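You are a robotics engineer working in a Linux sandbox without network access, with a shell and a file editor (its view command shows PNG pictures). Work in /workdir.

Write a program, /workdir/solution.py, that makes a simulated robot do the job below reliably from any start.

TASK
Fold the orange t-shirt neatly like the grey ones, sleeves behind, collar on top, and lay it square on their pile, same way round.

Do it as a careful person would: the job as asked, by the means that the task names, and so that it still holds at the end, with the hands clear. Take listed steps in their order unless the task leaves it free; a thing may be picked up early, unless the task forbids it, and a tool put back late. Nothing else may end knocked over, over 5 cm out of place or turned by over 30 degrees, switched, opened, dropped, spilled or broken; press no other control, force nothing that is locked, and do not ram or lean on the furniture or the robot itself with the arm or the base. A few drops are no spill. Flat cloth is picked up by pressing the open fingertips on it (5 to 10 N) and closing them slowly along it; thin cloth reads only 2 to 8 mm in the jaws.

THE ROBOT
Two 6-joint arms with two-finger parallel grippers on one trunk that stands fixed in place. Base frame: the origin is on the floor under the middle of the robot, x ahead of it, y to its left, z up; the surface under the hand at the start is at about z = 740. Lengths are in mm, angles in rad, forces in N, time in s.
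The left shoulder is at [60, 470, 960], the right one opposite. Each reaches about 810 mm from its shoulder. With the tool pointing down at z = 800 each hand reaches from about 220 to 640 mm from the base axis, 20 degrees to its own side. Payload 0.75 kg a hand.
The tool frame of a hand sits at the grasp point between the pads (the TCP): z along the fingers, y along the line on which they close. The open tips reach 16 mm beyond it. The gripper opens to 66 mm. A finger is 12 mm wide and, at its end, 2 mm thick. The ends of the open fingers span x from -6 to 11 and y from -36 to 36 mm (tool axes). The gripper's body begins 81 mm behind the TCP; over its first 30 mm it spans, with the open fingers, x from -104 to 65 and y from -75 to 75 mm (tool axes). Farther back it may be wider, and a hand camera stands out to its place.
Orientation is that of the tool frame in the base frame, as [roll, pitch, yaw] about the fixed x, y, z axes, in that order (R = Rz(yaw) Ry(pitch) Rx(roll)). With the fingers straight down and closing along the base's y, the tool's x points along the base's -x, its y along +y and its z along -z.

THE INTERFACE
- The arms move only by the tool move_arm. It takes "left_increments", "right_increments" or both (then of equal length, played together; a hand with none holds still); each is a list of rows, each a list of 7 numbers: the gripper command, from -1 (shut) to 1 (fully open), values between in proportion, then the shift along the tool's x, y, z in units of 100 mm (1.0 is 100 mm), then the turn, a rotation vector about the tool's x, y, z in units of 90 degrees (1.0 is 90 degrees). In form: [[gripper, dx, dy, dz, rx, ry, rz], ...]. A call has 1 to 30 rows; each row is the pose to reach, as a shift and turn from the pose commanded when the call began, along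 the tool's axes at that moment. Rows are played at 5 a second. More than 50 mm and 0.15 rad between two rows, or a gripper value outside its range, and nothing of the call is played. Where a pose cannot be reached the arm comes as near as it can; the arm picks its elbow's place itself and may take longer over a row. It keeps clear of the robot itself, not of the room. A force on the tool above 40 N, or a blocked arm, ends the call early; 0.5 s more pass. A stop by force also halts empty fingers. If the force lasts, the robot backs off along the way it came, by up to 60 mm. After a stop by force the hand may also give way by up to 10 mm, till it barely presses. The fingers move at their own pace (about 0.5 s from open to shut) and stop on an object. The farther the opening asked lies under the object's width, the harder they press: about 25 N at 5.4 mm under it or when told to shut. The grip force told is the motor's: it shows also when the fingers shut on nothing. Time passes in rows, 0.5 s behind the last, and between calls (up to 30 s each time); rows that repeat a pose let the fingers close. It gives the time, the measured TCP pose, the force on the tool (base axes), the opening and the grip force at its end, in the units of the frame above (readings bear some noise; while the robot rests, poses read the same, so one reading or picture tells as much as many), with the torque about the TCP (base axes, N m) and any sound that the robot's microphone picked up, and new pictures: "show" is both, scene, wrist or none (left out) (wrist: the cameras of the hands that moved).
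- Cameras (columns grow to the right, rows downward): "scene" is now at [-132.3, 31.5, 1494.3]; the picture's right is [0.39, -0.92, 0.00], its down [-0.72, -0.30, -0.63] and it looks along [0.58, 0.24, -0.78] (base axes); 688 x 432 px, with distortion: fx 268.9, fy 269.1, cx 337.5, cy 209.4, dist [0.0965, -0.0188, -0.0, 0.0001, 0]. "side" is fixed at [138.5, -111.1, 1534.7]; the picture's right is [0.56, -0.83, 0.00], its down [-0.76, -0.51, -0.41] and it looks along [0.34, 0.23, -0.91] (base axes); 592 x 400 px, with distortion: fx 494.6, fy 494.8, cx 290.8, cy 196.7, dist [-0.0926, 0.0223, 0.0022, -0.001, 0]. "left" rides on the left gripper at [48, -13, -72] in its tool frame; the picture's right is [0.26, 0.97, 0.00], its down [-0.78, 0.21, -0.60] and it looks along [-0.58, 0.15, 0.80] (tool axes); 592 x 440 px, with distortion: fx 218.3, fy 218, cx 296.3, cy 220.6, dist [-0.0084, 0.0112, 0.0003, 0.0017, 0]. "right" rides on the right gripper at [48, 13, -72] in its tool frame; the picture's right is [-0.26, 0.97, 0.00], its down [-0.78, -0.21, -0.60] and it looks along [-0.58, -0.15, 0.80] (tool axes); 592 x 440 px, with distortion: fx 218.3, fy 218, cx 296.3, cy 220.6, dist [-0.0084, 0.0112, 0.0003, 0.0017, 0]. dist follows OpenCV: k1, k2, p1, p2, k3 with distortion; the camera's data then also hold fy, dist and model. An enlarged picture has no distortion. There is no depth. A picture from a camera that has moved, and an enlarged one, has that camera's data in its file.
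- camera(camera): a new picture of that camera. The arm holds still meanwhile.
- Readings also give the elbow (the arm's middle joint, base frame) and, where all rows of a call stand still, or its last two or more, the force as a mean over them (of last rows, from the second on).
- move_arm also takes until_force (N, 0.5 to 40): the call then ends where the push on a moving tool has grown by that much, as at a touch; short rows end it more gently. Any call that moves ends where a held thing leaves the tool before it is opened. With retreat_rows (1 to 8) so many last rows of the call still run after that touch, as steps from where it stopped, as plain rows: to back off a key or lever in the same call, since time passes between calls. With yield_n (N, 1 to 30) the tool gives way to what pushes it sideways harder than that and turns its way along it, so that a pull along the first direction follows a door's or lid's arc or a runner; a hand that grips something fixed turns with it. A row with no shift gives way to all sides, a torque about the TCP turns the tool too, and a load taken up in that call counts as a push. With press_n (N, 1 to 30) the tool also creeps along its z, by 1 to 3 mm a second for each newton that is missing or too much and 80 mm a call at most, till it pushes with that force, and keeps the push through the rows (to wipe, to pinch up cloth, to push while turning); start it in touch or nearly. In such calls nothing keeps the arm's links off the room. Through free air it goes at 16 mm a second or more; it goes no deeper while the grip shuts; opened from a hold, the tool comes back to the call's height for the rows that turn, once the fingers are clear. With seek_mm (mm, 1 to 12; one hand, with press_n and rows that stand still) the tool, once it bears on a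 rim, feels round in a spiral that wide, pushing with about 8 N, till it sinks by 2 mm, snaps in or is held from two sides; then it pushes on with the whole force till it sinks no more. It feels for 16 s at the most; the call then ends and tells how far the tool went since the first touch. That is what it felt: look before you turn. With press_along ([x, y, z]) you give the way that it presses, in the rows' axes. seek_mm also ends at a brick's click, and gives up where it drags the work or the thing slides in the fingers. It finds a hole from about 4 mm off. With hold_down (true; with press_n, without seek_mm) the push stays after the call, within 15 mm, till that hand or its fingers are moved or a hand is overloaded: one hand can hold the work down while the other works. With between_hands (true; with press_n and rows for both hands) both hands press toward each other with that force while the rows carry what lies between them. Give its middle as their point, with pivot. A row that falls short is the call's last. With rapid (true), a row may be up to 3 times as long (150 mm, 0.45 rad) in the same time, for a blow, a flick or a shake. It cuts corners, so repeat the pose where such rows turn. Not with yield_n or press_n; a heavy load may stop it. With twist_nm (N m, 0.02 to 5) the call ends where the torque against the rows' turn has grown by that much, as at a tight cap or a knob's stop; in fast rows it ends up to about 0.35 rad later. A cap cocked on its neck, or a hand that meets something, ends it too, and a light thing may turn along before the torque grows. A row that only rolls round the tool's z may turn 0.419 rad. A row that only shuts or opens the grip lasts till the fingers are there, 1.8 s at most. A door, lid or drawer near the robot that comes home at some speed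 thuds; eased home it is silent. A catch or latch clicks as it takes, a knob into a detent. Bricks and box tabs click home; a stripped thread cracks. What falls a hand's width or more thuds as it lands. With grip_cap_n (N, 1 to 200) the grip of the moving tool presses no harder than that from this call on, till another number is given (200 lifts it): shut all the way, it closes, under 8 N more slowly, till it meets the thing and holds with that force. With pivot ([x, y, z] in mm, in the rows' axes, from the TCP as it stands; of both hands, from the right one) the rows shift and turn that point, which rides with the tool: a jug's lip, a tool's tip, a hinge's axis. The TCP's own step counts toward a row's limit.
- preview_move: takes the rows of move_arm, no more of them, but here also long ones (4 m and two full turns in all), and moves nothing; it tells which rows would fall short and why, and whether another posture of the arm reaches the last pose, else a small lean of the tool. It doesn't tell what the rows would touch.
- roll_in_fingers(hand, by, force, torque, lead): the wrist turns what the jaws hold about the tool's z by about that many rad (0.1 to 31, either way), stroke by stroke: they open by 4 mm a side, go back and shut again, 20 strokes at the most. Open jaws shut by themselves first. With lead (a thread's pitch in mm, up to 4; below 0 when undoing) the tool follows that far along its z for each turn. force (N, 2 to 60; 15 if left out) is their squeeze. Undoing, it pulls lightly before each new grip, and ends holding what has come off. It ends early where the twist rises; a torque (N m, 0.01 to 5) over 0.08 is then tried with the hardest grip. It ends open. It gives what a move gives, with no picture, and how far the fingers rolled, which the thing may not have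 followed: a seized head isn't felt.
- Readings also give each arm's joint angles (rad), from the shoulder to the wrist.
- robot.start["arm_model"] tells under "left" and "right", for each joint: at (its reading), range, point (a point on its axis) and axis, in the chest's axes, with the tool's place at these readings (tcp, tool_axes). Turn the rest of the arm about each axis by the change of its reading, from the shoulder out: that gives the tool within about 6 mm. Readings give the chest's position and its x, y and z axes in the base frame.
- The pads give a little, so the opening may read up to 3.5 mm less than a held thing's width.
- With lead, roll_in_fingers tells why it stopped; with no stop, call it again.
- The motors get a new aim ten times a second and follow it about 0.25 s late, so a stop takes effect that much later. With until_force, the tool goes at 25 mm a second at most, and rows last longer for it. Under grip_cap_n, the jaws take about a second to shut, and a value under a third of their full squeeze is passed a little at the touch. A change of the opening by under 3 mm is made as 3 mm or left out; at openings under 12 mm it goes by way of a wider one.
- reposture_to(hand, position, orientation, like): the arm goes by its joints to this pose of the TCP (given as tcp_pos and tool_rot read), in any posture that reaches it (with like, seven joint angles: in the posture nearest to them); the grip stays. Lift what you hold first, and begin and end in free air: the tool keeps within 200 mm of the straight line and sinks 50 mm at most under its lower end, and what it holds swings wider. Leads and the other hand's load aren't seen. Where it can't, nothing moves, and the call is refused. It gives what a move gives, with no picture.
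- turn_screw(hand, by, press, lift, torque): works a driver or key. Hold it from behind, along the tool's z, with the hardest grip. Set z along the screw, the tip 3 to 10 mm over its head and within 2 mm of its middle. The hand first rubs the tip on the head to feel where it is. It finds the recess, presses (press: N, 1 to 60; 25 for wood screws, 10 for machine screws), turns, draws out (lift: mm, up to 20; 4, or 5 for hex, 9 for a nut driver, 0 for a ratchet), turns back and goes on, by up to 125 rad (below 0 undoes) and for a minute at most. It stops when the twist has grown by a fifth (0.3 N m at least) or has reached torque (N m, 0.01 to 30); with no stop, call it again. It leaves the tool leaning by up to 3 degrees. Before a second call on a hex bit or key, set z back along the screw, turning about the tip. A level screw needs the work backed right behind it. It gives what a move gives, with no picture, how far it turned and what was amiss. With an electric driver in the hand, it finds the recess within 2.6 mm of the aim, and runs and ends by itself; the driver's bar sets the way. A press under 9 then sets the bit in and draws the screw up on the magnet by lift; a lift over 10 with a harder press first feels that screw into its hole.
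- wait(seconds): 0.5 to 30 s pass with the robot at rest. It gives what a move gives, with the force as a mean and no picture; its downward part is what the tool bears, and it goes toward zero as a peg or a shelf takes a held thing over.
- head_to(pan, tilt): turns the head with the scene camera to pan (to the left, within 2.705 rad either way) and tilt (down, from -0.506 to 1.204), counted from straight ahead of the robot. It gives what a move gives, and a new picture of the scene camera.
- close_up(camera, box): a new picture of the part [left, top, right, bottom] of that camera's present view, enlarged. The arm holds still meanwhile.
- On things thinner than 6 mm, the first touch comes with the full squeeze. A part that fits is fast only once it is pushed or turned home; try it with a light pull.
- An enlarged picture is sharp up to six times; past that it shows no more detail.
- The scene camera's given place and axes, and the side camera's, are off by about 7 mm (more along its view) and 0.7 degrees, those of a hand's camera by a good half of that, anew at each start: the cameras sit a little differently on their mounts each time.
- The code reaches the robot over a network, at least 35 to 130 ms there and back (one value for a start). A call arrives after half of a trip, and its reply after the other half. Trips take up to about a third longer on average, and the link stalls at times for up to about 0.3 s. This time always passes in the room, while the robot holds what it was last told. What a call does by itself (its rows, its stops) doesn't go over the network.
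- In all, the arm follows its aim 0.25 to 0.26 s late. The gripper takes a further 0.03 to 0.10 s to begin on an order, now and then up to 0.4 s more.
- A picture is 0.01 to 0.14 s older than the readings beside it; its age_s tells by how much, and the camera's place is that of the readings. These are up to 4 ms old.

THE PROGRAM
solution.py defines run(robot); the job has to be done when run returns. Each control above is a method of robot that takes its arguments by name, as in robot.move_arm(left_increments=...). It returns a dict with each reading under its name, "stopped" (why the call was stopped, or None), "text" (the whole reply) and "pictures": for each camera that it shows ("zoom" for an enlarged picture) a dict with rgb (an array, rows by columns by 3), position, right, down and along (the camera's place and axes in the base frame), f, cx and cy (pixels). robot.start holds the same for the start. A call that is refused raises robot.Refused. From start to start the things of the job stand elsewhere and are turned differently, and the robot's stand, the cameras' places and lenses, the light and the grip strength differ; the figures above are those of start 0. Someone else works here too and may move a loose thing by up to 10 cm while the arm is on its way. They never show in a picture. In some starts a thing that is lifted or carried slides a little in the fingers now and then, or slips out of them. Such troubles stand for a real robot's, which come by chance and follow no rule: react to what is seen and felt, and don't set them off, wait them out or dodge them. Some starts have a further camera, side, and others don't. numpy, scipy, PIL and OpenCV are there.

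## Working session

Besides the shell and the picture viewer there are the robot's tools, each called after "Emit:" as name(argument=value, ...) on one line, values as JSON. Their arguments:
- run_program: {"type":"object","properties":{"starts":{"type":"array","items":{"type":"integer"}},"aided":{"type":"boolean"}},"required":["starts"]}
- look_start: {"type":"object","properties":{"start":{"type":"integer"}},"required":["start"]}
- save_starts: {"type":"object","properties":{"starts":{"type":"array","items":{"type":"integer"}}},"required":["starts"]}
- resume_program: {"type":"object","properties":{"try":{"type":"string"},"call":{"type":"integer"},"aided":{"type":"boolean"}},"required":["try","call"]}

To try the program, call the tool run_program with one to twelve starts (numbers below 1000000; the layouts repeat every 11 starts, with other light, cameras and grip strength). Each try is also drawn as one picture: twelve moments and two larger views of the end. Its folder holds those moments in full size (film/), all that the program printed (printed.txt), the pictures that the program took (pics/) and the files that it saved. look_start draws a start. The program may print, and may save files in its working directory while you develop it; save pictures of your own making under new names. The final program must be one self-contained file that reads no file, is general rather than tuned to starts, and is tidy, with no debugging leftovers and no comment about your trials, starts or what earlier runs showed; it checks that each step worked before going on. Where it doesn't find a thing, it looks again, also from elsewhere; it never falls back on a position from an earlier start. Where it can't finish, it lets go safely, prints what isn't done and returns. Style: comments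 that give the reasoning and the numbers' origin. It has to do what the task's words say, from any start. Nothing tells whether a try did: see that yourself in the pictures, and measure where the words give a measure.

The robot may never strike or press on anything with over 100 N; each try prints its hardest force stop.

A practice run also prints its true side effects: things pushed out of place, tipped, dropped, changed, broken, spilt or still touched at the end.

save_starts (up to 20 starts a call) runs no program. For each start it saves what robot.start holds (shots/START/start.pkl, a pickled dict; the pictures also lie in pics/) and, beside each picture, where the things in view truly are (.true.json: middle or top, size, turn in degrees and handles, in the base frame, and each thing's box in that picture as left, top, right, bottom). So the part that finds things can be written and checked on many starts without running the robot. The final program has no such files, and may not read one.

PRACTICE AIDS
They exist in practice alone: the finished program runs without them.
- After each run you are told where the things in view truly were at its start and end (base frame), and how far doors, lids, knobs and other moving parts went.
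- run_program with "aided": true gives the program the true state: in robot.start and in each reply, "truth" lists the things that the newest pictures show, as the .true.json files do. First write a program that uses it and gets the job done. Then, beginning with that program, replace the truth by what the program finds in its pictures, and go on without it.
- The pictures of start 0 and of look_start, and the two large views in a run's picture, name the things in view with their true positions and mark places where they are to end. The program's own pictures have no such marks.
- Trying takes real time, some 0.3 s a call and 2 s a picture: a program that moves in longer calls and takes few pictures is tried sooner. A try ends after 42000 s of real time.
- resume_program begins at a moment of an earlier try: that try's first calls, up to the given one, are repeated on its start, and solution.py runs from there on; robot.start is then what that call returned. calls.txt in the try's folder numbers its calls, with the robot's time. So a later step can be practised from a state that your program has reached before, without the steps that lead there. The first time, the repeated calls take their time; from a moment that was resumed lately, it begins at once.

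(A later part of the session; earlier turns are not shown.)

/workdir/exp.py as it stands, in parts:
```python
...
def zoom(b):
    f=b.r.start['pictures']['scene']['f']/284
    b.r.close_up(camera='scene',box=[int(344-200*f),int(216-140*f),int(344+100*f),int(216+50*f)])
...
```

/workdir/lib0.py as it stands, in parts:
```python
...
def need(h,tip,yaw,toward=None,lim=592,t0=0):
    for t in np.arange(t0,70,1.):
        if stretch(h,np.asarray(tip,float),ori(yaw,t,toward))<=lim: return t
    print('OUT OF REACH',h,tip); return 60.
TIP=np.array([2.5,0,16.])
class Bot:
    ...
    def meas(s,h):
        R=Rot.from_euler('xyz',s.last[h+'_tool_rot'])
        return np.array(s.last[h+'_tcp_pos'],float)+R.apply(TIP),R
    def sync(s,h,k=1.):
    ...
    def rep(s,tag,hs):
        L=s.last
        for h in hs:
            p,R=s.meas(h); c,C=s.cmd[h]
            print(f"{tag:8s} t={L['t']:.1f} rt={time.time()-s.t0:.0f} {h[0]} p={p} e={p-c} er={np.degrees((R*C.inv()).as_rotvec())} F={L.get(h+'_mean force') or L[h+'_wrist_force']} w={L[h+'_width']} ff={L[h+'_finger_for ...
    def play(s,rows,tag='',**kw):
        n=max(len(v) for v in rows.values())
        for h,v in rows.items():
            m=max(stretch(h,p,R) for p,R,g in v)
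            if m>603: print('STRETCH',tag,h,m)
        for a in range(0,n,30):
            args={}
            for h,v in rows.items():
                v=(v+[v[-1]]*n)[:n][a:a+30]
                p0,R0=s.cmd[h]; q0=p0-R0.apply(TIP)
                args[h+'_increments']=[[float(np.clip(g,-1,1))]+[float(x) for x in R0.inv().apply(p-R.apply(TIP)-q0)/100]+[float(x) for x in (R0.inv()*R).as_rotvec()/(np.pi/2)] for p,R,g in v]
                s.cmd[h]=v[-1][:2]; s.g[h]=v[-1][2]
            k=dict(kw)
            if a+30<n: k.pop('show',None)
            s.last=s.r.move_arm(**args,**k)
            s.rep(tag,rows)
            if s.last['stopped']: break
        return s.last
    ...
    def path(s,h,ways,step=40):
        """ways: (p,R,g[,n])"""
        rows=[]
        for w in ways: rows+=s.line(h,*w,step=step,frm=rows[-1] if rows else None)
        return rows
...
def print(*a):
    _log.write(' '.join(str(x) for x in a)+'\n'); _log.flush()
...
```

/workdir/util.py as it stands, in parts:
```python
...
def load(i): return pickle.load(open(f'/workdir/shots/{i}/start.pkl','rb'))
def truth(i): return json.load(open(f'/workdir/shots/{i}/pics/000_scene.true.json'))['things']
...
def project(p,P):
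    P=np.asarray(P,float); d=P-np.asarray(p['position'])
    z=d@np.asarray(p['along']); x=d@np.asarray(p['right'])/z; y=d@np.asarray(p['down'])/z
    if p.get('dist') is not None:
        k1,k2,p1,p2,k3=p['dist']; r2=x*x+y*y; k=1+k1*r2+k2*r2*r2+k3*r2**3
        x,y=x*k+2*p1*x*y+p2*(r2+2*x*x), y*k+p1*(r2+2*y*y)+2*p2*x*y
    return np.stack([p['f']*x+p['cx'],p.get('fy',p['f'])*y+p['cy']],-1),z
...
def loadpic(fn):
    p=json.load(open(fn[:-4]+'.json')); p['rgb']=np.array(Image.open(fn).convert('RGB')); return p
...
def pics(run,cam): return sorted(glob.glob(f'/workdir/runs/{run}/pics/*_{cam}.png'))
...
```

View /workdir/tmp/a.png

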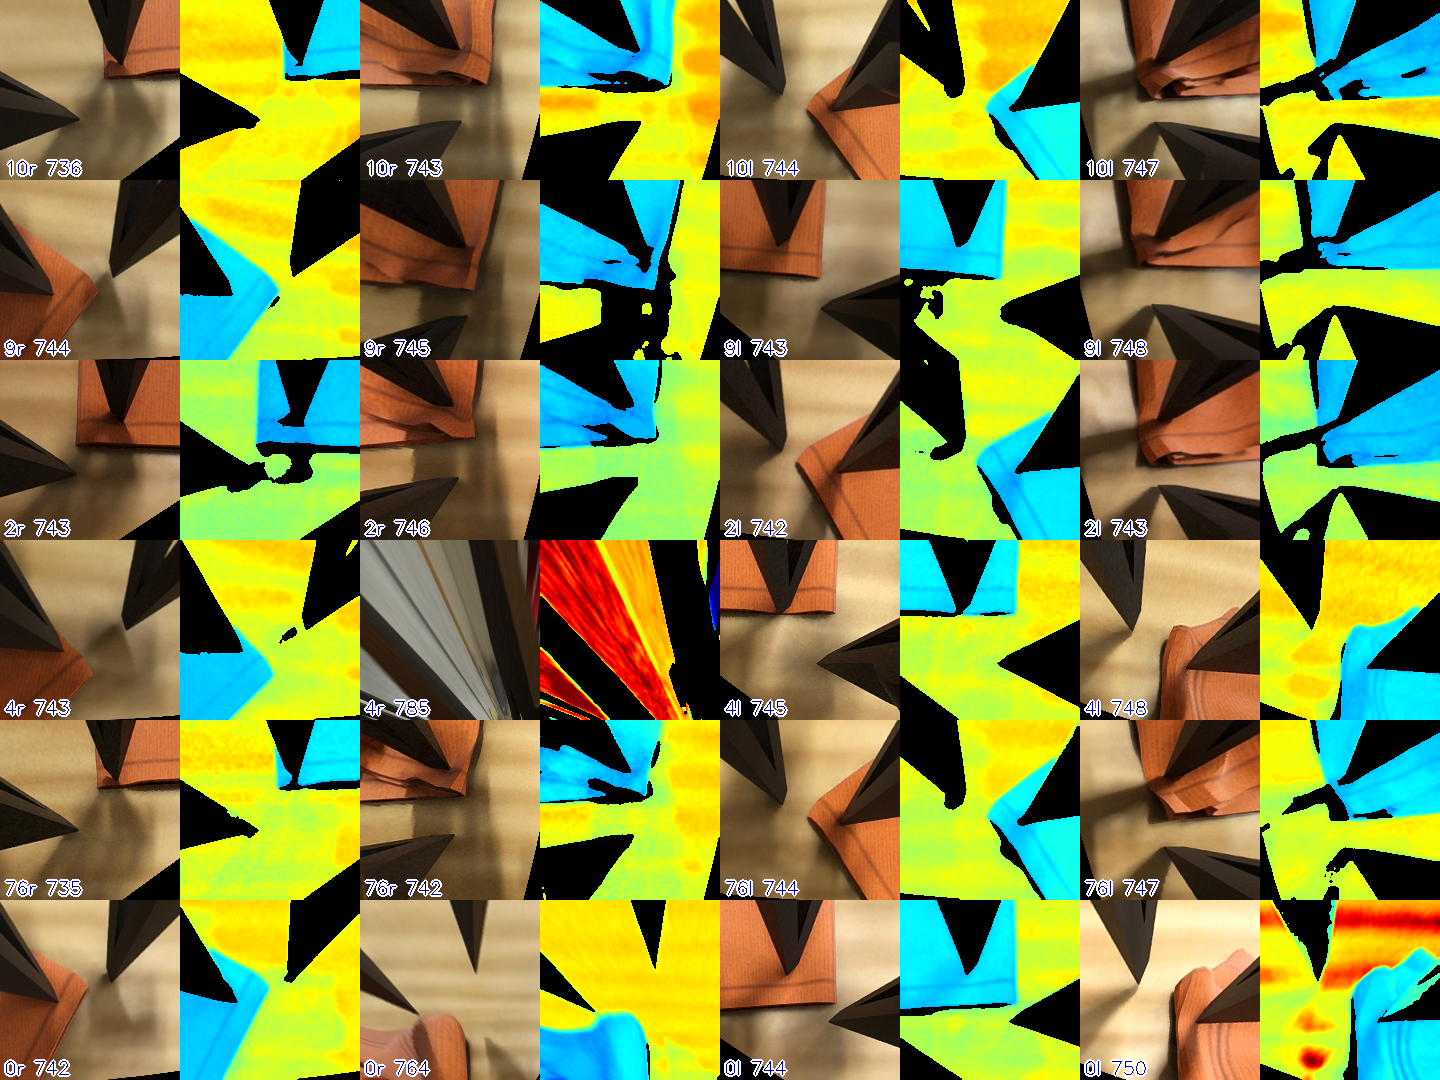

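```bash
cd /workdir; cat > v2.py <<'E'
import time
import numpy as np, cv2
from scipy.spatial import cKDTree
from scipy.spatial.transform import Rotation as Rot
np.set_printoptions(precision=1, suppress=True, linewidth=200)
_log=open('log.txt','w')
def note(*a):
    _log.write(' '.join(str(x) for x in a)+'\n'); _log.flush()
SH={'left':np.array([60.,470,960]),'right':np.array([60.,-470,960])}
SGN={'left':1,'right':-1}
DOWN=Rot.from_euler('xyz',[np.pi,0,np.pi])
ZT=741.
TIP=np.array([2.5,0,16.])
def unit(a): a=np.radians(a); return np.array([np.cos(a),np.sin(a),0.])
def Z(z): return np.array([0,0,z*1.])
def G(w): return w/33.-1
def ori(yaw=0.,tilt=0.,toward=None):
    if toward is None: toward=yaw
    return Rot.from_rotvec(unit(toward-90)*np.radians(tilt))*Rot.from_euler('z',yaw,degrees=True)*DOWN
def radial(h,p): d=np.asarray(p)[:2]-SH[h][:2]; return np.degrees(np.arctan2(d[1],d[0]))
def stretch(h,tip,R): return np.linalg.norm(tip-R.apply([0,0,216.])-SH[h])
def lean(h,pts,R,toward=None,lim=590):
    """R, tilted toward a heading just so far that all points are in reach"""
    pts=np.atleast_2d(pts)
    if toward is None: toward=radial(h,pts[-1])
    for t in np.arange(0,62.):
        Q=Rot.from_rotvec(unit(toward-90)*np.radians(t))*R
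        if all(stretch(h,p,Q)<=lim for p in pts): return Q
    note('OUT OF REACH',h,pts); return Q
def mix(A,B,f): return Rot.from_rotvec((B*A.inv()).as_rotvec()*min(1,max(0,f)))*A
class Frame:
    def __init__(s,x,y,th): s.o=np.array([x,y,ZT]); s.th=th; s.u=unit(th); s.v=unit(th+90)
    def __call__(s,a,b,z=0): return s.o+s.u*a+s.v*b+Z(z)
    def local(s,p): d=np.asarray(p)[...,:2]-s.o[:2]; return np.stack([d@s.u[:2],d@s.v[:2]],-1)
    def __repr__(s): return f'F({s.o[0]:.0f},{s.o[1]:.0f},{s.th:.1f})'
# ---------------- vision
def project(p,P):
    d=np.asarray(P,float)-np.asarray(p['position'])
    z=d@np.asarray(p['along']); z=np.maximum(z,1e-3); x=d@np.asarray(p['right'])/z; y=d@np.asarray(p['down'])/z
    x=np.clip(x,-2,2); y=np.clip(y,-2,2)
    if p.get('dist') is not None:
        k1,k2,p1,p2,k3=p['dist']; r2=x*x+y*y; k=1+k1*r2+k2*r2*r2+k3*r2**3
        x,y=x*k+2*p1*x*y+p2*(r2+2*x*x), y*k+p1*(r2+2*y*y)+2*p2*x*y
    return np.stack([p['f']*x+p['cx'],p.get('fy',p['f'])*y+p['cy']],-1)
def top_view(p,z,x0,x1,y0,y1):
    X,Y=np.meshgrid(np.arange(x0,x1),np.arange(y0,y1),indexing='ij')
    uv=project(p,np.stack([X,Y,np.full(X.shape,z)],-1)).astype(np.float32)
    return cv2.GaussianBlur(cv2.remap(np.asarray(p['rgb'],np.float32),uv[...,0],uv[...,1],cv2.INTER_LINEAR),(0,0),1.0)
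X0,X1,Y0,Y1=60,900,-520,740
def outline(p,z):
    a=top_view(p,z,X0,X1,Y0,Y1)
    m=(((a[...,0]-a[...,1])>0.31*a[...,0])&(a[...,0]>35)).astype(np.uint8)
    m=cv2.morphologyEx(m,cv2.MORPH_OPEN,np.ones((3,3),np.uint8))
    c=max(cv2.findContours(m,cv2.RETR_EXTERNAL,cv2.CHAIN_APPROX_NONE)[0],key=cv2.contourArea)
    m=cv2.drawContours(np.zeros_like(m),[c],-1,1,-1)
    return c[:,0,::-1]+np.array([X0,Y0],float),m
HALF=[(0,166.5),(259,166.5),(245,203),(337,260),(346,253),(409,138),(438,66),(451,54),(438,30),(433,0)]
def dense(poly):
    poly=np.array(poly,float); o=[];n=[]
    for a,b in zip(poly,np.roll(poly,-1,0)):
        L=np.linalg.norm(b-a); k=max(1,int(L)); o.append(a+(b-a)*(np.arange(k)[:,None]+.5)/k); n.append(np.tile([(b-a)[1]/L,-(b-a)[0]/L],(k,1)))
    return np.vstack(o),np.vstack(n)
PM,PN=dense(HALF+[(u,-v) for u,v in HALF[-2::-1]]); TREE=cKDTree(PM)
def fit_pattern(C,F,side=0,scale=False):
    k=1.
    for it in range(50):
        L=F.local(C)/k
        if side: L=L[L[:,1]*side>-60]
        d,i=TREE.query(L); r=((L-PM[i])*PN[i]).sum(1); w=1/(1+(d/max(3,40*0.85**it))**2)
        J=[PN[i,0],PN[i,1],-L[:,1]*PN[i,0]+L[:,0]*PN[i,1]]+[(L*PN[i]).sum(1)]*(scale and it>15)
        x=np.linalg.lstsq(np.stack(J,1)*w[:,None],r*w,rcond=None)[0]
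        F=Frame(*F(x[0],x[1])[:2],F.th+np.degrees(x[2]))
        if len(x)>3: k*=1+x[3]
    return F,k,(d<6).mean()
def fit_box(C,th):
    """frame at the middle of the near end, length and width of a roughly square outline"""
    F=Frame(*C.mean(0),th)
    (_,_),(_,_),a=cv2.minAreaRect(C.astype(np.float32)); F=Frame(*C.mean(0),th+(a-th+45)%90-45)
    for it in range(3):
        L=F.local(C); lo,hi=L.min(0),L.max(0); mid=(lo+hi)/2; half=(hi-lo)/2; e={}; sl=[]
        for ax in (0,1):
            for s in (-1,1):
                q=L[(abs(L[:,1-ax]-mid[1-ax])<0.75*half[1-ax])&(s*(L[:,ax]-mid[ax])>0)]
                e[ax,s]=np.median(q[:,ax])
                if ax==1: sl.append(np.polyfit(q[:,0],q[:,1],1)[0])
        o=F(e[0,-1],(e[1,1]+e[1,-1])/2)
        F=Frame(o[0],o[1],F.th+np.degrees(np.mean(sl))*(it<2))
    return F,e[0,1]-e[0,-1],e[1,1]-e[1,-1]
def hand_offset(pic,z,P,d0,mask,r=60,reach=32):
    """where the outline near P lies for this arm, less where the scene camera saw it"""
    c=np.round(P[:2]+d0[:2]).astype(int)
    a=top_view(pic,z,c[0]-r,c[0]+r,c[1]-r,c[1]+r)
    hue=(a[...,1]-a[...,2])/np.maximum(a[...,0]-a[...,2],8)
    ok=(a[...,0]>0.42*np.percentile(a[...,0],92))&(a[...,0]-a[...,2]>0.15*a[...,0])
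    ok=cv2.erode(ok.astype(np.uint8),np.ones((3,3),np.uint8))>0
    q=np.round(P[:2]).astype(int)-[X0,Y0]; n=r+reach
    ref=np.pad(mask,n)[q[0]:q[0]+2*n,q[1]:q[1]+2*n].astype(np.float32)*2-1
    if ok.sum()<1500: return None
    lo,hi=np.percentile(hue[ok],[6,94])
    if hi-lo<0.15: return None
    sign=np.where(hue<lo+0.45*min(hi-lo,0.36),1.,-1.).astype(np.float32)*ok
    sc=cv2.matchTemplate(ref,sign,cv2.TM_CCORR)
    g=np.arange(-reach,reach+1)
    i,j=np.unravel_index(np.argmax(sc-6*np.hypot(g[:,None],g[None,:])),sc.shape)
    agree=0.5+0.5*sc[i,j]/ok.sum()
    d=np.array([c[0]-(q[0]+X0)-g[i],c[1]-(q[1]+Y0)-g[j],0.])
    note('   offset',d,round(agree,3),ok.sum(),np.round([lo,hi],2)*100)
    return d if agree>0.85 else None
# ---------------- arms
class Bot:
    def __init__(s,robot):
        s.r=robot; s.last=robot.start; s.cmd={}; s.g={}
        for h in SH: s.cmd[h]=s.meas(h); s.g[h]=1.
        s.t0=time.time(); s.shift=np.zeros(3); s.n=0
    def meas(s,h):
        R=Rot.from_euler('xyz',s.last[h+'_tool_rot'])
        return np.array(s.last[h+'_tcp_pos'],float)+R.apply(TIP),R
    def sync(s,h,k=1.):
        p,R=s.meas(h); c,C=s.cmd[h]
        s.cmd[h]=(c+k*(p-c),mix(C,R,k))
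    def rep(s,tag,hs):
        L=s.last
        for h in hs:
            p,R=s.meas(h); c,C=s.cmd[h]
            note(f"{tag:8s} t={L['t']:.1f} {h[0]} p={p} e={p-c} er={np.degrees((R*C.inv()).magnitude()):.1f} F={np.array(L.get(h+'_mean force') or L[h+'_wrist_force'])} w={L[h+'_width']} ff={L[h+'_finger_force']}"+(f" st={L['stopped']}" if L['stopped'] else ''))
    def play(s,rows,tag='',**kw):
        n=max(len(v) for v in rows.values())
        for h,v in rows.items():
            m=max(stretch(h,p,R) for p,R,g in v)
            if m>603: note('STRETCH',tag,h,m)
        for a in range(0,n,30):
            args={}
            for h,v in rows.items():
                v=(v+[v[-1]]*n)[:n][a:a+30]
                p0,R0=s.cmd[h]; q0=p0-R0.apply(TIP)
                args[h+'_increments']=[[float(np.clip(g,-1,1))]+[float(x) for x in R0.inv().apply(p-R.apply(TIP)-q0)/100]+[float(x) for x in (R0.inv()*R).as_rotvec()/(np.pi/2)] for p,R,g in v]
                s.cmd[h]=v[-1][:2]; s.g[h]=v[-1][2]
            k=dict(kw)
            if a+30<n: k.pop('show',None)
            s.last=s.r.move_arm(**args,**k)
            s.rep(tag,rows)
            lost=[h for h in rows if s.last['stopped'] or np.linalg.norm(s.meas(h)[0]-s.cmd[h][0])>40]
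            for h in lost: s.sync(h); note('RESYNC',h,s.last['text'][:200])
            if lost: break
        return s.last
    def line(s,h,p=None,R=None,g=None,n=None,step=40,frm=None):
        p0,R0,g0=frm or (*s.cmd[h],s.g[h])
        p=p0 if p is None else np.array(p,float); R=R0 if R is None else R; g=g0 if g is None else g
        rv=(R*R0.inv()).as_rotvec()
        m=max(1,int(np.ceil(np.linalg.norm(p-p0)/step)),int(np.ceil(np.linalg.norm(rv)/0.14)))
        n=max(n or 1,m)
        return [(p0+(p-p0)*k/n,Rot.from_rotvec(rv*k/n)*R0,g0+(g-g0)*k/n) for k in range(1,n+1)]
    def paths(s,tag,step=40,kw={},**hs):
        rows={h:[] for h in hs}
        for i in range(len(next(iter(hs.values())))):
            f={h:rows[h][-1] if rows[h] else None for h in hs}
            n=max(len(s.line(h,*hs[h][i],step=step,frm=f[h])) for h in hs)
            for h in hs: rows[h]+=s.line(h,*(tuple(hs[h][i])+(None,)*3)[:3],n=n,step=step,frm=f[h])
        return s.play(rows,tag,**kw)
    def snap(s,c):
        try: return s.r.camera(camera=c)['pictures'][c]
        except s.r.Refused as e: note('refused',e)
    def zoom(s,x0=170,x1=800,y0=-380,y1=600):
        uv=project(s.scene,[(x,y,ZT) for x in(x0,x1) for y in(y0,y1)])
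        H,W=s.scene['rgb'].shape[:2]; lo=np.maximum(uv.min(0),0); hi=np.minimum(uv.max(0),[W,H])
        r=s.r.close_up(camera='scene',box=[int(lo[0]),int(lo[1]),int(hi[0]),int(hi[1])])
        for t in r.get('truth',[]):
            if 'orange' in t['name']: note('TRUTH',{k:v for k,v in t.items() if k not in('name','box')})
        s.raw=r['pictures']['zoom']
        return s.fixed()
    def fixed(s): return dict(s.raw,position=np.array(s.raw['position'])+s.shift)
def fz(b,h): return (b.last.get(h+'_mean force') or b.last[h+'_wrist_force'])[2]
def low(R,w): return max(-R.apply([x,y,0])[2] for x in(-8.5,8.5) for y in(-w/2,w/2))
PARK={'left':([330,520,1000],ori(0),1),'right':([330,-440,1000],ori(0),1)}
def look(b,z=3):
    hs=[h for h in SH if np.linalg.norm(b.cmd[h][0]-PARK[h][0])>30]
    if hs: b.paths('park',step=46,**{h:[PARK[h]] for h in hs})
    for h in hs: b.sync(h,0.6)
    b.C,b.mask=outline(b.zoom(),ZT+z)
    return b.C
def press(b,T,force):
    b.paths('press',**{h:[(T[h]+Z(7),None,None,1),(T[h],None,None,2),(None,None,None,2)] for h in T})
    for i in range(4):
        d={h:np.clip((force-fz(b,h))/1.4,-4,5) for h in T if abs(force-fz(b,h))>2.5}
        if not d: break
        b.paths('trim',**{h:[(b.cmd[h][0]-Z(d[h]),None,None,1),(None,None,None,2)] for h in d})
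def land(b,spec,force=8,thick=0,r=60,redo=True,base=0):
    """spec: hand -> (point, R, opening); gives each arm's offset from the scene camera's view"""
    b.paths('above',step=46,**{h:[(P+Z(base+80+thick),R,G(w)),(P+Z(base+18+thick+low(R,w)),R,None,3)] for h,(P,R,w) in spec.items()})
    D={h:np.zeros(3) for h in spec}
    for h,(P,R,w) in spec.items():
        b.sync(h,0.6)
        if r:
            d=hand_offset(b.snap(h),ZT+base+2+thick/3,P,D[h],b.mask,r)
            if d is not None: D[h]=d
    if not redo: b.paths('level',**{h:[(P+Z(base+14+thick+low(R,w)),R,None,1)] for h,(P,R,w) in spec.items()})
    else: b.paths('level',**{h:[(P+D[h]+Z(base+14+thick+low(R,w)),R,None,1)] for h,(P,R,w) in spec.items()})
    press(b,{h:b.cmd[h][0]-Z(18+thick*0.7) for h in spec},force)
    again={}
    for h,(P,R,w) in spec.items():
        if not r: continue
        p=b.meas(h)[0]
        d=hand_offset(b.snap(h),p[2]-low(R,w)+3,P,D[h],b.mask,r)
        if d is not None: D[h]=d
        err=(P+D[h]-p)*[1,1,0]
        note('   err',h,err)
        if redo and np.linalg.norm(err)>7: again[h]=b.cmd[h][0]+err
    if again:
        b.paths('hop',**{h:[(b.cmd[h][0]+Z(45+thick),None,None,2),(None,None,None,1),(T+Z(45+thick),None,None,1),(T+Z(20),None,None,1)] for h,T in again.items()})
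        press(b,again,force)
        for h in again:
            P,R,w=spec[h]; p=b.meas(h)[0]
            d=hand_offset(b.snap(h),p[2]-low(R,w)+3,P,D[h],b.mask,r)
            if d is not None: D[h]=d
            note('   err2',h,(P+D[h]-p)*[1,1,0])
    return D
def pinch(b,spec,thick=0,force=8):
    """spec: hand -> (inner finger's point, outward unit, R, opening); gives the offsets to add to later aims"""
    D=land(b,{h:(P+out*(w/2+1),R,w) for h,(P,out,R,w) in spec.items()},force,thick)
    for h,(P,out,R,w) in spec.items(): D[h]=(b.meas(h)[0]-out*(w/2+1)-P)*[1,1,0]
    sh={h:-out*(w/2-2) for h,(P,out,R,w) in spec.items()}
    b.paths('close',**{h:[(b.cmd[h][0]+s*0.8,None,G(13),4),(b.cmd[h][0]+s,None,-1,1),(b.cmd[h][0]+s+Z(3),None,-1,2)] for h,s in sh.items()})
    if all(b.last[h+'_width']>0.4 for h in spec): return D
    note('MISSED',[h for h in spec if b.last[h+'_width']<=0.4])
    release(b,{h:out*12 for h,(P,out,R,w) in spec.items()},up=22)
def release(b,sweep,w=22,up=1):
    ways={}
    for h,d in sweep.items():
        p,R=b.cmd[h]; p=p+Z(up); e=p+d; ax=R.apply([0,0,-1.])
        ways[h]=[(p,R,G(w),2),(e,R,None,2),(e+Z(35)+ax*20,R,None,2),(e+Z(90)+ax*70,R,None)]
    b.paths('rel',**ways)
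def rise(b,hs):
    b.paths('up',**{h:[(b.cmd[h][0]+Z(35),None,None,2),(b.cmd[h][0]+Z(100)-unit(radial(h,b.cmd[h][0]))*40,None,None)] for h in hs})
def slide(b,F,F2):
    spec={}; end={}; m={h:(315,s*140) for h,s in SGN.items()}
    for h in SGN:
        P=F(*m[h]); R=lean(h,[F2(*m[h]),P],ori(radial(h,P)),lim=575)
        spec[h]=(P,R,66)
    D=land(b,spec,force=6,r=100,redo=False)
    d=np.mean(list(D.values()),0); note('scene shift',d,D); b.shift+=d
    ways={}
    for h in SGN:
        at=F.local(b.meas(h)[0]-D[h]); mv=F2(*at)-F(*at)-d; mv*=1+4/max(4,np.linalg.norm(mv))
        ways[h]=[(b.cmd[h][0]+mv,Rot.from_euler('z',F2.th-F.th,degrees=True)*b.cmd[h][1],None)]
    b.paths('slide',step=12,**ways)
    rise(b,SGN)
def side(b,W,W2,s,V):
    hb='left' if s>0 else 'right'; ha='right' if s>0 else 'left'
    E=V['E']; th=W.th
    mA=np.array([0,166.5])+V['dA']*np.array([.72,-.69]); mB=np.array([342,257])+V['dB']*np.array([-.33,-.94])
    M={ha:mA*[1,s],hb:mB*[1,s]}; yaw={ha:s*50,hb:-s*19}
    spec={}
    for h in M:
        w=(V['dA'] if h==ha else V['dB'])+14; out=unit(th+yaw[h]+s*90); P=W(*M[h])
        spec[h]=(P,out,lean(h,[P,P+out*(w/2+1)],ori(th+yaw[h]),th+yaw[h],lim=582),w)
    D=pinch(b,spec)
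    if D is None: return False
    def o(h,p,t0=0): return lean(h,p,ori(yaw[h],t0,s*80) if h==ha else ori(yaw[h]),s*80 if h==ha else None)
    b.paths('lift',**{h:[(W(*M[h],14)+D[h],None,None,2)] for h in M})
    for h in M: b.sync(h,0.5)
    b.paths('drag',step=18,**{h:[(W2(*M[h],14)+D[h],o(h,W2(*M[h],14)+D[h]),None)] for h in M})
    N=12; ways={h:[] for h in M}; zend={ha:V['zA'],hb:V['zB']}; over={ha:V['over'],hb:0}; sweep={ha:V['swA'],hb:V['swB']}
    for h in M:
        v0=abs(M[h][1]); v1=2*E+6-v0-over[h]; L=(v0-v1)/2
        R0=b.cmd[h][1]; R1=o(h,W2(M[h][0],s*(v1-sweep[h]),zend[h])+D[h],V['tA'])
        for k in range(1,N+1):
            a=np.pi*k/N
            p=W2(M[h][0],s*(v0+(v1-v0)*(1-np.cos(a))/2),14+(zend[h]-14)*k/N+V['H']*L*np.sin(a))+D[h]
            ways[h].append((p,lean(h,p,mix(R0,R1,k/(N-2))),None))
    b.paths('arc',step=35,kw=dict(show='wrist'),**ways)
    release(b,{h:unit(-s*90)*sweep[h] for h in M})
    return True
def ends(b,W,width,dp,w,thick):
    spec={}; M={}
    for h,s in SGN.items():
        M[h]=(dp,s*max(58,width/2-26)); yaw=W.th-s*90
        spec[h]=(W(*M[h]),-W.u,lean(h,W(*M[h]),ori(yaw,22),yaw,lim=582),w)
    D=pinch(b,spec,thick)
    if D is not None:
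        b.paths('lift',**{h:[(W(*M[h],16)+D[h],None,None,2)] for h in M})
        for h in M: b.sync(h,0.5)
    return D,M
def half(b,W,L,width,V):
    dp=28; D,M=ends(b,W,width,dp,46,8)
    if D is None: return False
    W2=Frame(240,W.o[1],W.th)
    b.paths('drag',step=18,**{h:[(W2(*M[h],16)+D[h],None,None)] for h in M})
    N=16; ways={h:[] for h in M}; u1=433+V['uB']-dp
    for h in M:
        R0=b.cmd[h][1]; R1=lean(h,W2(u1+20,M[h][1],V['zH'])+D[h],ori(W.th-SGN[h]*90))
        for k in range(1,N+1):
            a=np.pi*k/N
            p=W2(dp+(u1-dp)*(1-np.cos(a))/2,M[h][1]+SGN[h]*V['spread']*min(1,k/4),16+(V['zH']-16)*k/N+V['HH']*(u1-dp)/2*np.sin(a))+D[h]
            ways[h].append((p,lean(h,p,mix(R0,R1,k/(N-4))),None))
    b.paths('arc',step=40,kw=dict(show='wrist'),**ways)
    release(b,{h:W.u*20 for h in M})
    return True
def flip(b,W,L,width,V):
    dp=V['dF']; D,M=ends(b,W,width,dp,dp+22,16)
    if D is None: return False
    y=70; W2=Frame(0,y,0); n=L-dp
    def at(h,x,z,f):
        return np.array([x,(1-f)*W(*M[h])[1]+f*(y+M[h][1])+SGN[h]*V['spread'],ZT+z])+D[h]
    x0=W(dp,0)[0]; xa=335
    way=[(x0-15,50,0.),(x0-60,130,0.2),(xa+20,n+10,0.6),(xa-10,n+45,0.9),(xa+10,n+30,1),(xa+70,n-25,1),(xa+140,n*0.45,1),(xa+195,45,1),(xa+225,V['zF'],1)]
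    ways={h:[] for h in M}
    for h,s in SGN.items():
        for x,z,f in way:
            p=at(h,x,z,f)
            ways[h].append((p,lean(h,p+[15,0,0],ori(-s*90,22)),None))
    b.paths('hang',step=30,**{h:v[:4] for h,v in ways.items()}); b.zoom()
    b.paths('lay',step=30,**{h:v[4:] for h,v in ways.items()})
    release(b,{h:unit(0)*V['swF'] for h in M},w=30)
    return True
def shove(b,P,P2,turn,V,base=0):
    h='left'; yaw=radial(h,P)-turn/2
    R=lean(h,[P2,P],ori(yaw),yaw,lim=585) if abs(turn)<60 else ori(yaw)
    land(b,{h:(P,R,66)},force=V['fT'],thick=20,r=0,base=base)
    p,R=b.cmd[h]; mv=(P2-P)*[1,1,0]; n=max(2,int(abs(turn)/V['rate'])+1,int(np.linalg.norm(mv)/14)+1)
    b.paths('shove',left=[(p+mv*k/n,Rot.from_euler('z',turn*k/n,degrees=True)*R,None) for k in range(1,n+1)])
    rise(b,[h])
def onto(b,W,L,width,Pf,V):
    """W, Pf: frames at the middle of the packet's and the pile's fold end"""
    h='left'; k=V['kind']; dp=V['dC']; w=dp+24
    m,a={'X':((L/2,width/2-dp),90),'Y':((dp,0),180),'D':((dp*0.75,width/2-dp*0.75),138)}[k]
    P=W(*m); out=unit(W.th+a); yaw=W.th+a-90
    R=lean(h,[P,P+out*w/2],ori(yaw,6,W.th+a+180),yaw+180 if np.cos(np.radians(radial(h,P)-yaw))<0 else yaw,lim=582)
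    D=pinch(b,{h:(P,out,R,w)},16)
    if D is None: return False
    D=D[h]; out=unit(Pf.th+a); Q=Pf(m[0]+(229-L)/2,m[1])+D+out*V['ov']; P=P+D
    R1=ori(Pf.th+a-90,V['tE'],Pf.th+a+180)
    b.paths('lift',left=[(P+Z(30),None,None,2),(P+Z(42+V['hC']+10)+out*V['fw'],lean(h,P+Z(70),R1),None,3)]); b.sync(h,0.5); b.zoom()
    b.paths('drag',step=20,left=[(P*0.5+Q*0.5+Z(42+V['hC']),R1,None)]); b.zoom()
    b.paths('drag',step=20,left=[(Q-out*25+Z(42+min(25,V['hC'])),R1,None),(Q+Z(42+12),R1,None,2)]); b.zoom(); b.snap(h)
    release(b,{h:out*V['swC']},w=30)
    return True
DEF=dict(E=93,dA=30,dB=27,H=0.8,zA=16,zB=20,swA=8,swB=15,tA=30,over=6,uB=-10,zH=26,HH=0.75,spread=0,dF=26,zF=16,swF=15,fT=6,rate=8,dC=28,hC=25,fw=15,ov=4,tE=0,swC=12)
VARS={284.1:dict(kind='D'),291.2:dict(kind='X',tE=25),292.5:dict(kind='Y'),276.4:dict(kind='D',hC=50,spread=4,dF=20,fT=4),
      293.1:dict(kind='X',hC=55,spread=4,tE=40,dF=32),282.5:dict(kind='Y',hC=55,spread=4,fT=9),
      258.0:dict(kind='D',dC=36,tA=10,swA=14),311.3:dict(kind='X',tE=25,dC=36,tA=10),345.6:dict(kind='Y',dC=22,tE=15,tA=45),273.0:dict(kind='D',tE=20,tA=45,swA=0),
      277.0:dict(kind='X',dC=22,hC=35,spread=8),268.9:dict(kind='D',dC=22,spread=8)}
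def run(robot):
    b=Bot(robot)
    V=dict(DEF,**VARS[robot.start['pictures']['scene']['f']]); note(V)
    pile=max((t for t in robot.start['truth'] if 'grey' in t['name']),key=lambda t:t['centre'][2])
    b.scene=robot.head_to(pan=0.2,tilt=0.95)['pictures']['scene']
    C=look(b)
    F,k,q=fit_pattern(C,Frame(C[:,0].max()-451,(C[:,1].min()+C[:,1].max())/2,0),scale=True)
    b.shift=(np.array(b.raw['position'])-F(230*k,0))*(1/k-1)
    b.C,b.mask=outline(b.fixed(),ZT+3); F,_,q=fit_pattern(b.C,F); note('shirt',F,k,q)
    X=280; first=-1 if F.o[1]>0 else 1
    slide(b,F,Frame(X,F.o[1],0)); F=Frame(X,F.o[1],0)
    for s in (first,-first):
        for tries in range(3):
            F,_,q=fit_pattern(look(b),F,side=0 if s==first else s); note('shirt',F,q)
            F2=Frame(X,s*max(45,s*F.o[1]+10),0)
            if side(b,F,F2,s,V): F=F2; break
        else: return
    for step in (half,flip):
        for tries in range(3):
            F,L,width=fit_box(look(b,6 if step==half else 9),0); note('box',F,L,width)
            if step(b,F,L,width,V): break
        else: return
    F,L,width=fit_box(look(b,9),180); note('box',F,L,width)
    Pc=Frame(*pile['centre'][:2],pile['yaw']+90); Pf=Frame(*Pc(-114.5,0)[:2],Pc.th)
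    turn=Pc.th-F.th if F.th>0 else Pc.th-F.th-360
    shove(b,F(L/2,0),np.array([450,90,ZT]),turn,V)
    goal={'X':Pc(0,-189-50),'Y':Pc(229+45,0),'D':Pc(235,-195)}[V['kind']]
    for tries in range(4):
        F,L,width=fit_box(look(b,9),0); note('box',F,L,width)
        c=F(L/2,0)
        if np.linalg.norm(c-goal)<15 and abs(F.th-Pc.th)<5: break
        g=goal
        if V['kind']=='Y' and c[0]<goal[0]-30: g=np.array([goal[0],c[1]+120,ZT])
        shove(b,c,g,Pc.th-F.th,V)
    for tries in range(3):
        if onto(b,F,L,width,Pf,V): break
        F,L,width=fit_box(look(b,9),0); note('box',F,L,width)
    b.paths('park',left=[([330,650,1000],ori(0),1)]); b.zoom(200,600,200,600)
E
cat > t4.py <<'E'
import ast,os
os.chdir('/workdir/tmp')
import sys; sys.path.insert(0,'/workdir')
from util import loadpic,pics
import v2; from v2 import *
v2.note=print
for r in (10,9,2,4,76,0,32):
    T=[ast.literal_eval(l[6:]) for l in open(f'../runs/007_start{r}/log.txt') if l.startswith('TRUTH')]
    Zs=pics(f'007_start{r}','zoom')
    C,m=outline(loadpic(Zs[0]),744)
    F,k,q=fit_pattern(C,Frame(C[:,0].max()-451,(C[:,1].min()+C[:,1].max())/2,0),scale=True)
    print(r,F,round(k,3),q,np.mean(T[1]['own_corners'][:2],0))
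    s=-1 if F.o[1]>0 else 1
    for c in ('left','right'):
        p=loadpic(pics(f'007_start{r}',c)[1]); sg=SGN[c]
        P=F(15,s*155) if sg!=s else F(337,s*245)
        hand_offset(p,743,P,np.zeros(3),m)
    F2,_,q=fit_pattern(outline(loadpic(Zs[1]),744)[0],Frame(278,s*45,0),side=-s); print('  ',F2,q,T[2]['own_corners'][:2])
    print('  ',fit_box(outline(loadpic(Zs[2]),747)[0],0),T[3]['corners'])
    print('  ',fit_box(outline(loadpic(Zs[3]),750)[0],0),T[4]['corners'])
E
python3 t4.py
```

```text
10 F(271,-20,0.5) 0.968 1.0 [280.  -14.5 742. ]
   offset [14. 13.  0.] 0.995 8253 [36. 69.]
   offset [ 9. -9.  0.] 1.0 10411 [34. 68.]
   F(246,50,-3.3) 0.7222832052689352 [[252.0, -110.0, 742.0], [286.0, 84.0, 759.0]]
   (F(263,-38,-0.1), np.float64(419.06037950679575), np.float64(178.98304803715536)) [[272.0, 53.0, 749.0], [269.0, -117.0, 745.0], [698.0, -120.0, 746.0], [690.0, 62.0, 746.0]]
   (F(457,-41,-0.2), np.float64(220.13313572969184), np.float64(181.77305629522374)) [[483.0, 54.0, 754.0], [474.0, -124.0, 747.0], [691.0, -113.0, 752.0], [681.0, 60.0, 760.0]]
9 F(281,91,-2.5) 0.991 0.9618272841051314 [277.5  89.  742. ]
   offset [-3. -3.  0.] 0.998 9213 [33. 64.]
   offset [-7. -4.  0.] 0.994 9400 [32. 66.]
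   F(277,-43,2.5) 0.9644012944983819 [[289.0, -76.0, 766.0], [265.0, 119.0, 742.0]]
   (F(269,48,-0.2), np.float64(431.4601039692392), np.float64(190.03245588182455)) [[267.0, 119.0, 753.0], [263.0, -42.0, 753.0], [686.0, -61.0, 749.0], [687.0, 130.0, 745.0]]
   (F(474,45,-2.2), np.float64(215.69666796770923), np.float64(192.72403266782118)) [[478.0, -53.0, 756.0], [665.0, -67.0, 749.0], [670.0, 124.0, 744.0], [482.0, 135.0, 747.0]]
2 F(264,-30,-1.7) 0.982 1.0 [276.5 -42.5 742. ]
   offset [ 16. -10.   0.] 0.999 7383 [33. 61.]
   offset [15. -8.  0.] 1.0 8875 [31. 56.]
   F(252,57,-0.3) 0.7553418803418803 [[268.0, -119.0, 742.0], [286.0, 44.0, 755.0]]
   (F(258,-41,2.3), np.float64(422.4201896961817), np.float64(179.65582162094876)) [[265.0, 28.0, 745.0], [274.0, -133.0, 742.0], [688.0, -129.0, 745.0], [695.0, 50.0, 750.0]]
   (F(457,-37,4.9), np.float64(209.98441679118528), np.float64(183.7370552017347)) [[481.0, 44.0, 750.0], [476.0, -133.0, 754.0], [672.0, -124.0, 745.0], [675.0, 55.0, 750.0]]
4 F(266,45,-0.2) 0.978 0.720703125 [277.  38. 742.]
   offset [  7. -19.   0.] 0.994 9806 [36. 65.]
   offset [ 19. -16.   0.] 0.997 9731 [32. 67.]
   F(264,-46,2.0) 0.6682646212847555 [[314.0, -69.0, 747.0], [274.0, 106.0, 752.0]]
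   (F(255,56,0.6), np.float64(414.86357535911776), np.float64(169.64754288544026)) [[268.0, 123.0, 742.0], [261.0, -29.0, 744.0], [704.0, -23.0, 742.0], [684.0, 135.0, 751.0]]
   (F(252,45,5.9), np.float64(387.60109919885315), np.float64(168.9309815679481)) [[262.0, 119.0, 742.0], [262.0, -34.0, 742.0], [676.0, 18.0, 749.0], [664.0, 138.0, 742.0]]
76 F(271,-37,0.9) 0.989 0.9993738259236068 [277.  -13.5 742. ]
   offset [19. 19.  0.] 0.995 8804 [36. 64.]
   offset [15.  6.  0.] 0.999 10420 [36. 65.]
   F(256,40,-4.6) 1.0 [[246.0, -103.0, 742.0], [287.0, 96.0, 759.0]]
   (F(261,-61,2.1), np.float64(429.78388271357903), np.float64(179.80627119559546)) [[264.0, 41.0, 753.0], [269.0, -117.0, 753.0], [695.0, -113.0, 743.0], [683.0, 68.0, 749.0]]
   (F(458,-53,3.0), np.float64(215.7924954088584), np.float64(184.79671037340415)) [[468.0, 55.0, 749.0], [472.0, -119.0, 761.0], [681.0, -109.0, 744.0], [666.0, 71.0, 749.0]]
0 F(271,44,1.3) 0.98 1.0 [278.  39. 742.]
   offset [  3. -20.   0.] 1.0 10464 [33. 60.]
   offset [18. -2.  0.] 0.994 10002 [32. 66.]
   F(267,-38,1.8) 0.7586933614330874 [[294.0, -68.0, 759.0], [268.0, 124.0, 742.0]]
   (F(265,42,0.4), np.float64(423.8339626413914), np.float64(182.988681824541)) [[274.0, 113.0, 745.0], [271.0, -38.0, 746.0], [694.0, -56.0, 743.0], [692.0, 137.0, 746.0]]
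   (F(288,26,26.2), np.float64(237.2110768980199), np.float64(202.61168209659937)) [[271.0, 106.0, 744.0], [291.0, -47.0, 746.0], [494.0, 11.0, 757.0], [480.0, 196.0, 742.0]]
32 F(290,-9,-0.5) 0.981 0.9816455696202532 [280.5  -5.5 742. ]
   offset [-11.   1.   0.] 0.993 8870 [34. 68.]
   offset [-10. -13.   0.] 1.0 9737 [32. 63.]
   F(280,55,-1.7) 0.9061488673139159 [[265.0, -110.0, 742.0], [285.0, 74.0, 749.0]]
   (F(281,-50,0.3), np.float64(428.15038989340314), np.float64(160.90091414005406)) [[272.0, 29.0, 742.0], [272.0, -124.0, 746.0], [700.0, -122.0, 744.0], [703.0, 32.0, 744.0]]
   (F(485,-49,2.8), np.float64(207.92133424451035), np.float64(163.1713834687361)) [[478.0, 31.0, 763.0], [482.0, -123.0, 745.0], [681.0, -112.0, 745.0], [676.0, 41.0, 742.0]]
```

```bash
cd /workdir; sed -i 's/def hand_offset(pic,z,P,d0,mask,r=60,reach=32):/def hand_offset(pic,z,P,d0,mask,r=60):/; s/^    c=np.round(P\[:2\]+d0\[:2\]).astype(int)/    reach=r\/\/2; c=np.round(P[:2]+d0[:2]).astype(int)/' v2.py; cp v2.py solution.py; cat > fake.py <<'E'
"""dry run of the motion code: ideal arms, canned vision"""
import sys,os,importlib,numpy as np
os.chdir('/workdir/tmp'); sys.path.insert(0,'/workdir')
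from util import load,truth
from scipy.spatial.transform import Rotation as Rot
class Fake:
    class Refused(Exception): pass
    def __init__(s,i):
        s.start=load(i); s.start['truth']=truth(i); s.st=dict(s.start); s.t=0
    def move_arm(s,**k):
        for h in('left','right'):
            rows=k.get(h+'_increments')
            if not rows: continue
            assert len(rows)<=30
            p=np.array(s.st[h+'_tcp_pos']); R=Rot.from_euler('xyz',s.st[h+'_tool_rot']); a=np.zeros(3); A=Rot.identity()
            for r in rows:
                q=np.array(r[1:4])*100; Q=Rot.from_rotvec(np.array(r[4:])*np.pi/2)
                assert np.linalg.norm(q-a)<=50 and (Q*A.inv()).magnitude()<=0.15,(h,np.linalg.norm(q-a),(Q*A.inv()).magnitude())
                a,A=q,Q
            s.st[h+'_tcp_pos']=list(p+R.apply(a)); s.st[h+'_tool_rot']=list((R*A).as_euler('xyz')); s.st[h+'_width']=max(2,(rows[-1][0]+1)*33)
            s.st[h+'_mean force']=[0,0,7.]; n=len(rows)
        s.st['t']+=n*.2+.7; s.st['stopped']=None; s.st['text']=''
        return dict(s.st)
    def head_to(s,**k): return dict(s.st)
    def camera(s,camera): return dict(s.st)
    def close_up(s,**k): return dict(s.st,pictures={'zoom':s.start['pictures']['scene']})
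if __name__=='__main__':
    import v2; from v2 import *
    for i in (10,21,32,9,2):
        boxes=iter([(Frame(278,-45,0),428,185),(Frame(465,-45,0),215,185),(Frame(565,70,180),215,185),(Frame(345,90,3),215,185)])
        def fb(C,th,T=truth(i)):
            try: return next(boxes)
            except StopIteration:
                pile=T[1]; Pc=Frame(*pile['centre'][:2],pile['yaw']+90); k=VARS[load(i)['pictures']['scene']['f']]['kind']
                g={'X':Pc(0,-189-50),'Y':Pc(229+45,0),'D':Pc(235,-195)}[k]
                return Frame(g[0]-107,g[1],Pc.th),215,185
        v2.fit_box=fb; v2.hand_offset=lambda *a:np.zeros(3)
        v2.fit_pattern=lambda C,F,side=0,scale=False:(Frame(215,-10,3) if scale else F if side else Frame(280,-10,0),1,1)
        out=[]; v2.note=lambda *a:out.append(' '.join(map(str,a)))
        r=Fake(i); v2.run(r); print(i,r.st['t'],[o for o in out if 'STRETCH' in o or 'OUT' in o])
E
python3 fake.py
```

```text
10 146.19999999999996 []
21 145.19999999999996 []
32 148.39999999999998 []
9 149.19999999999996 []
2 144.79999999999998 []
```

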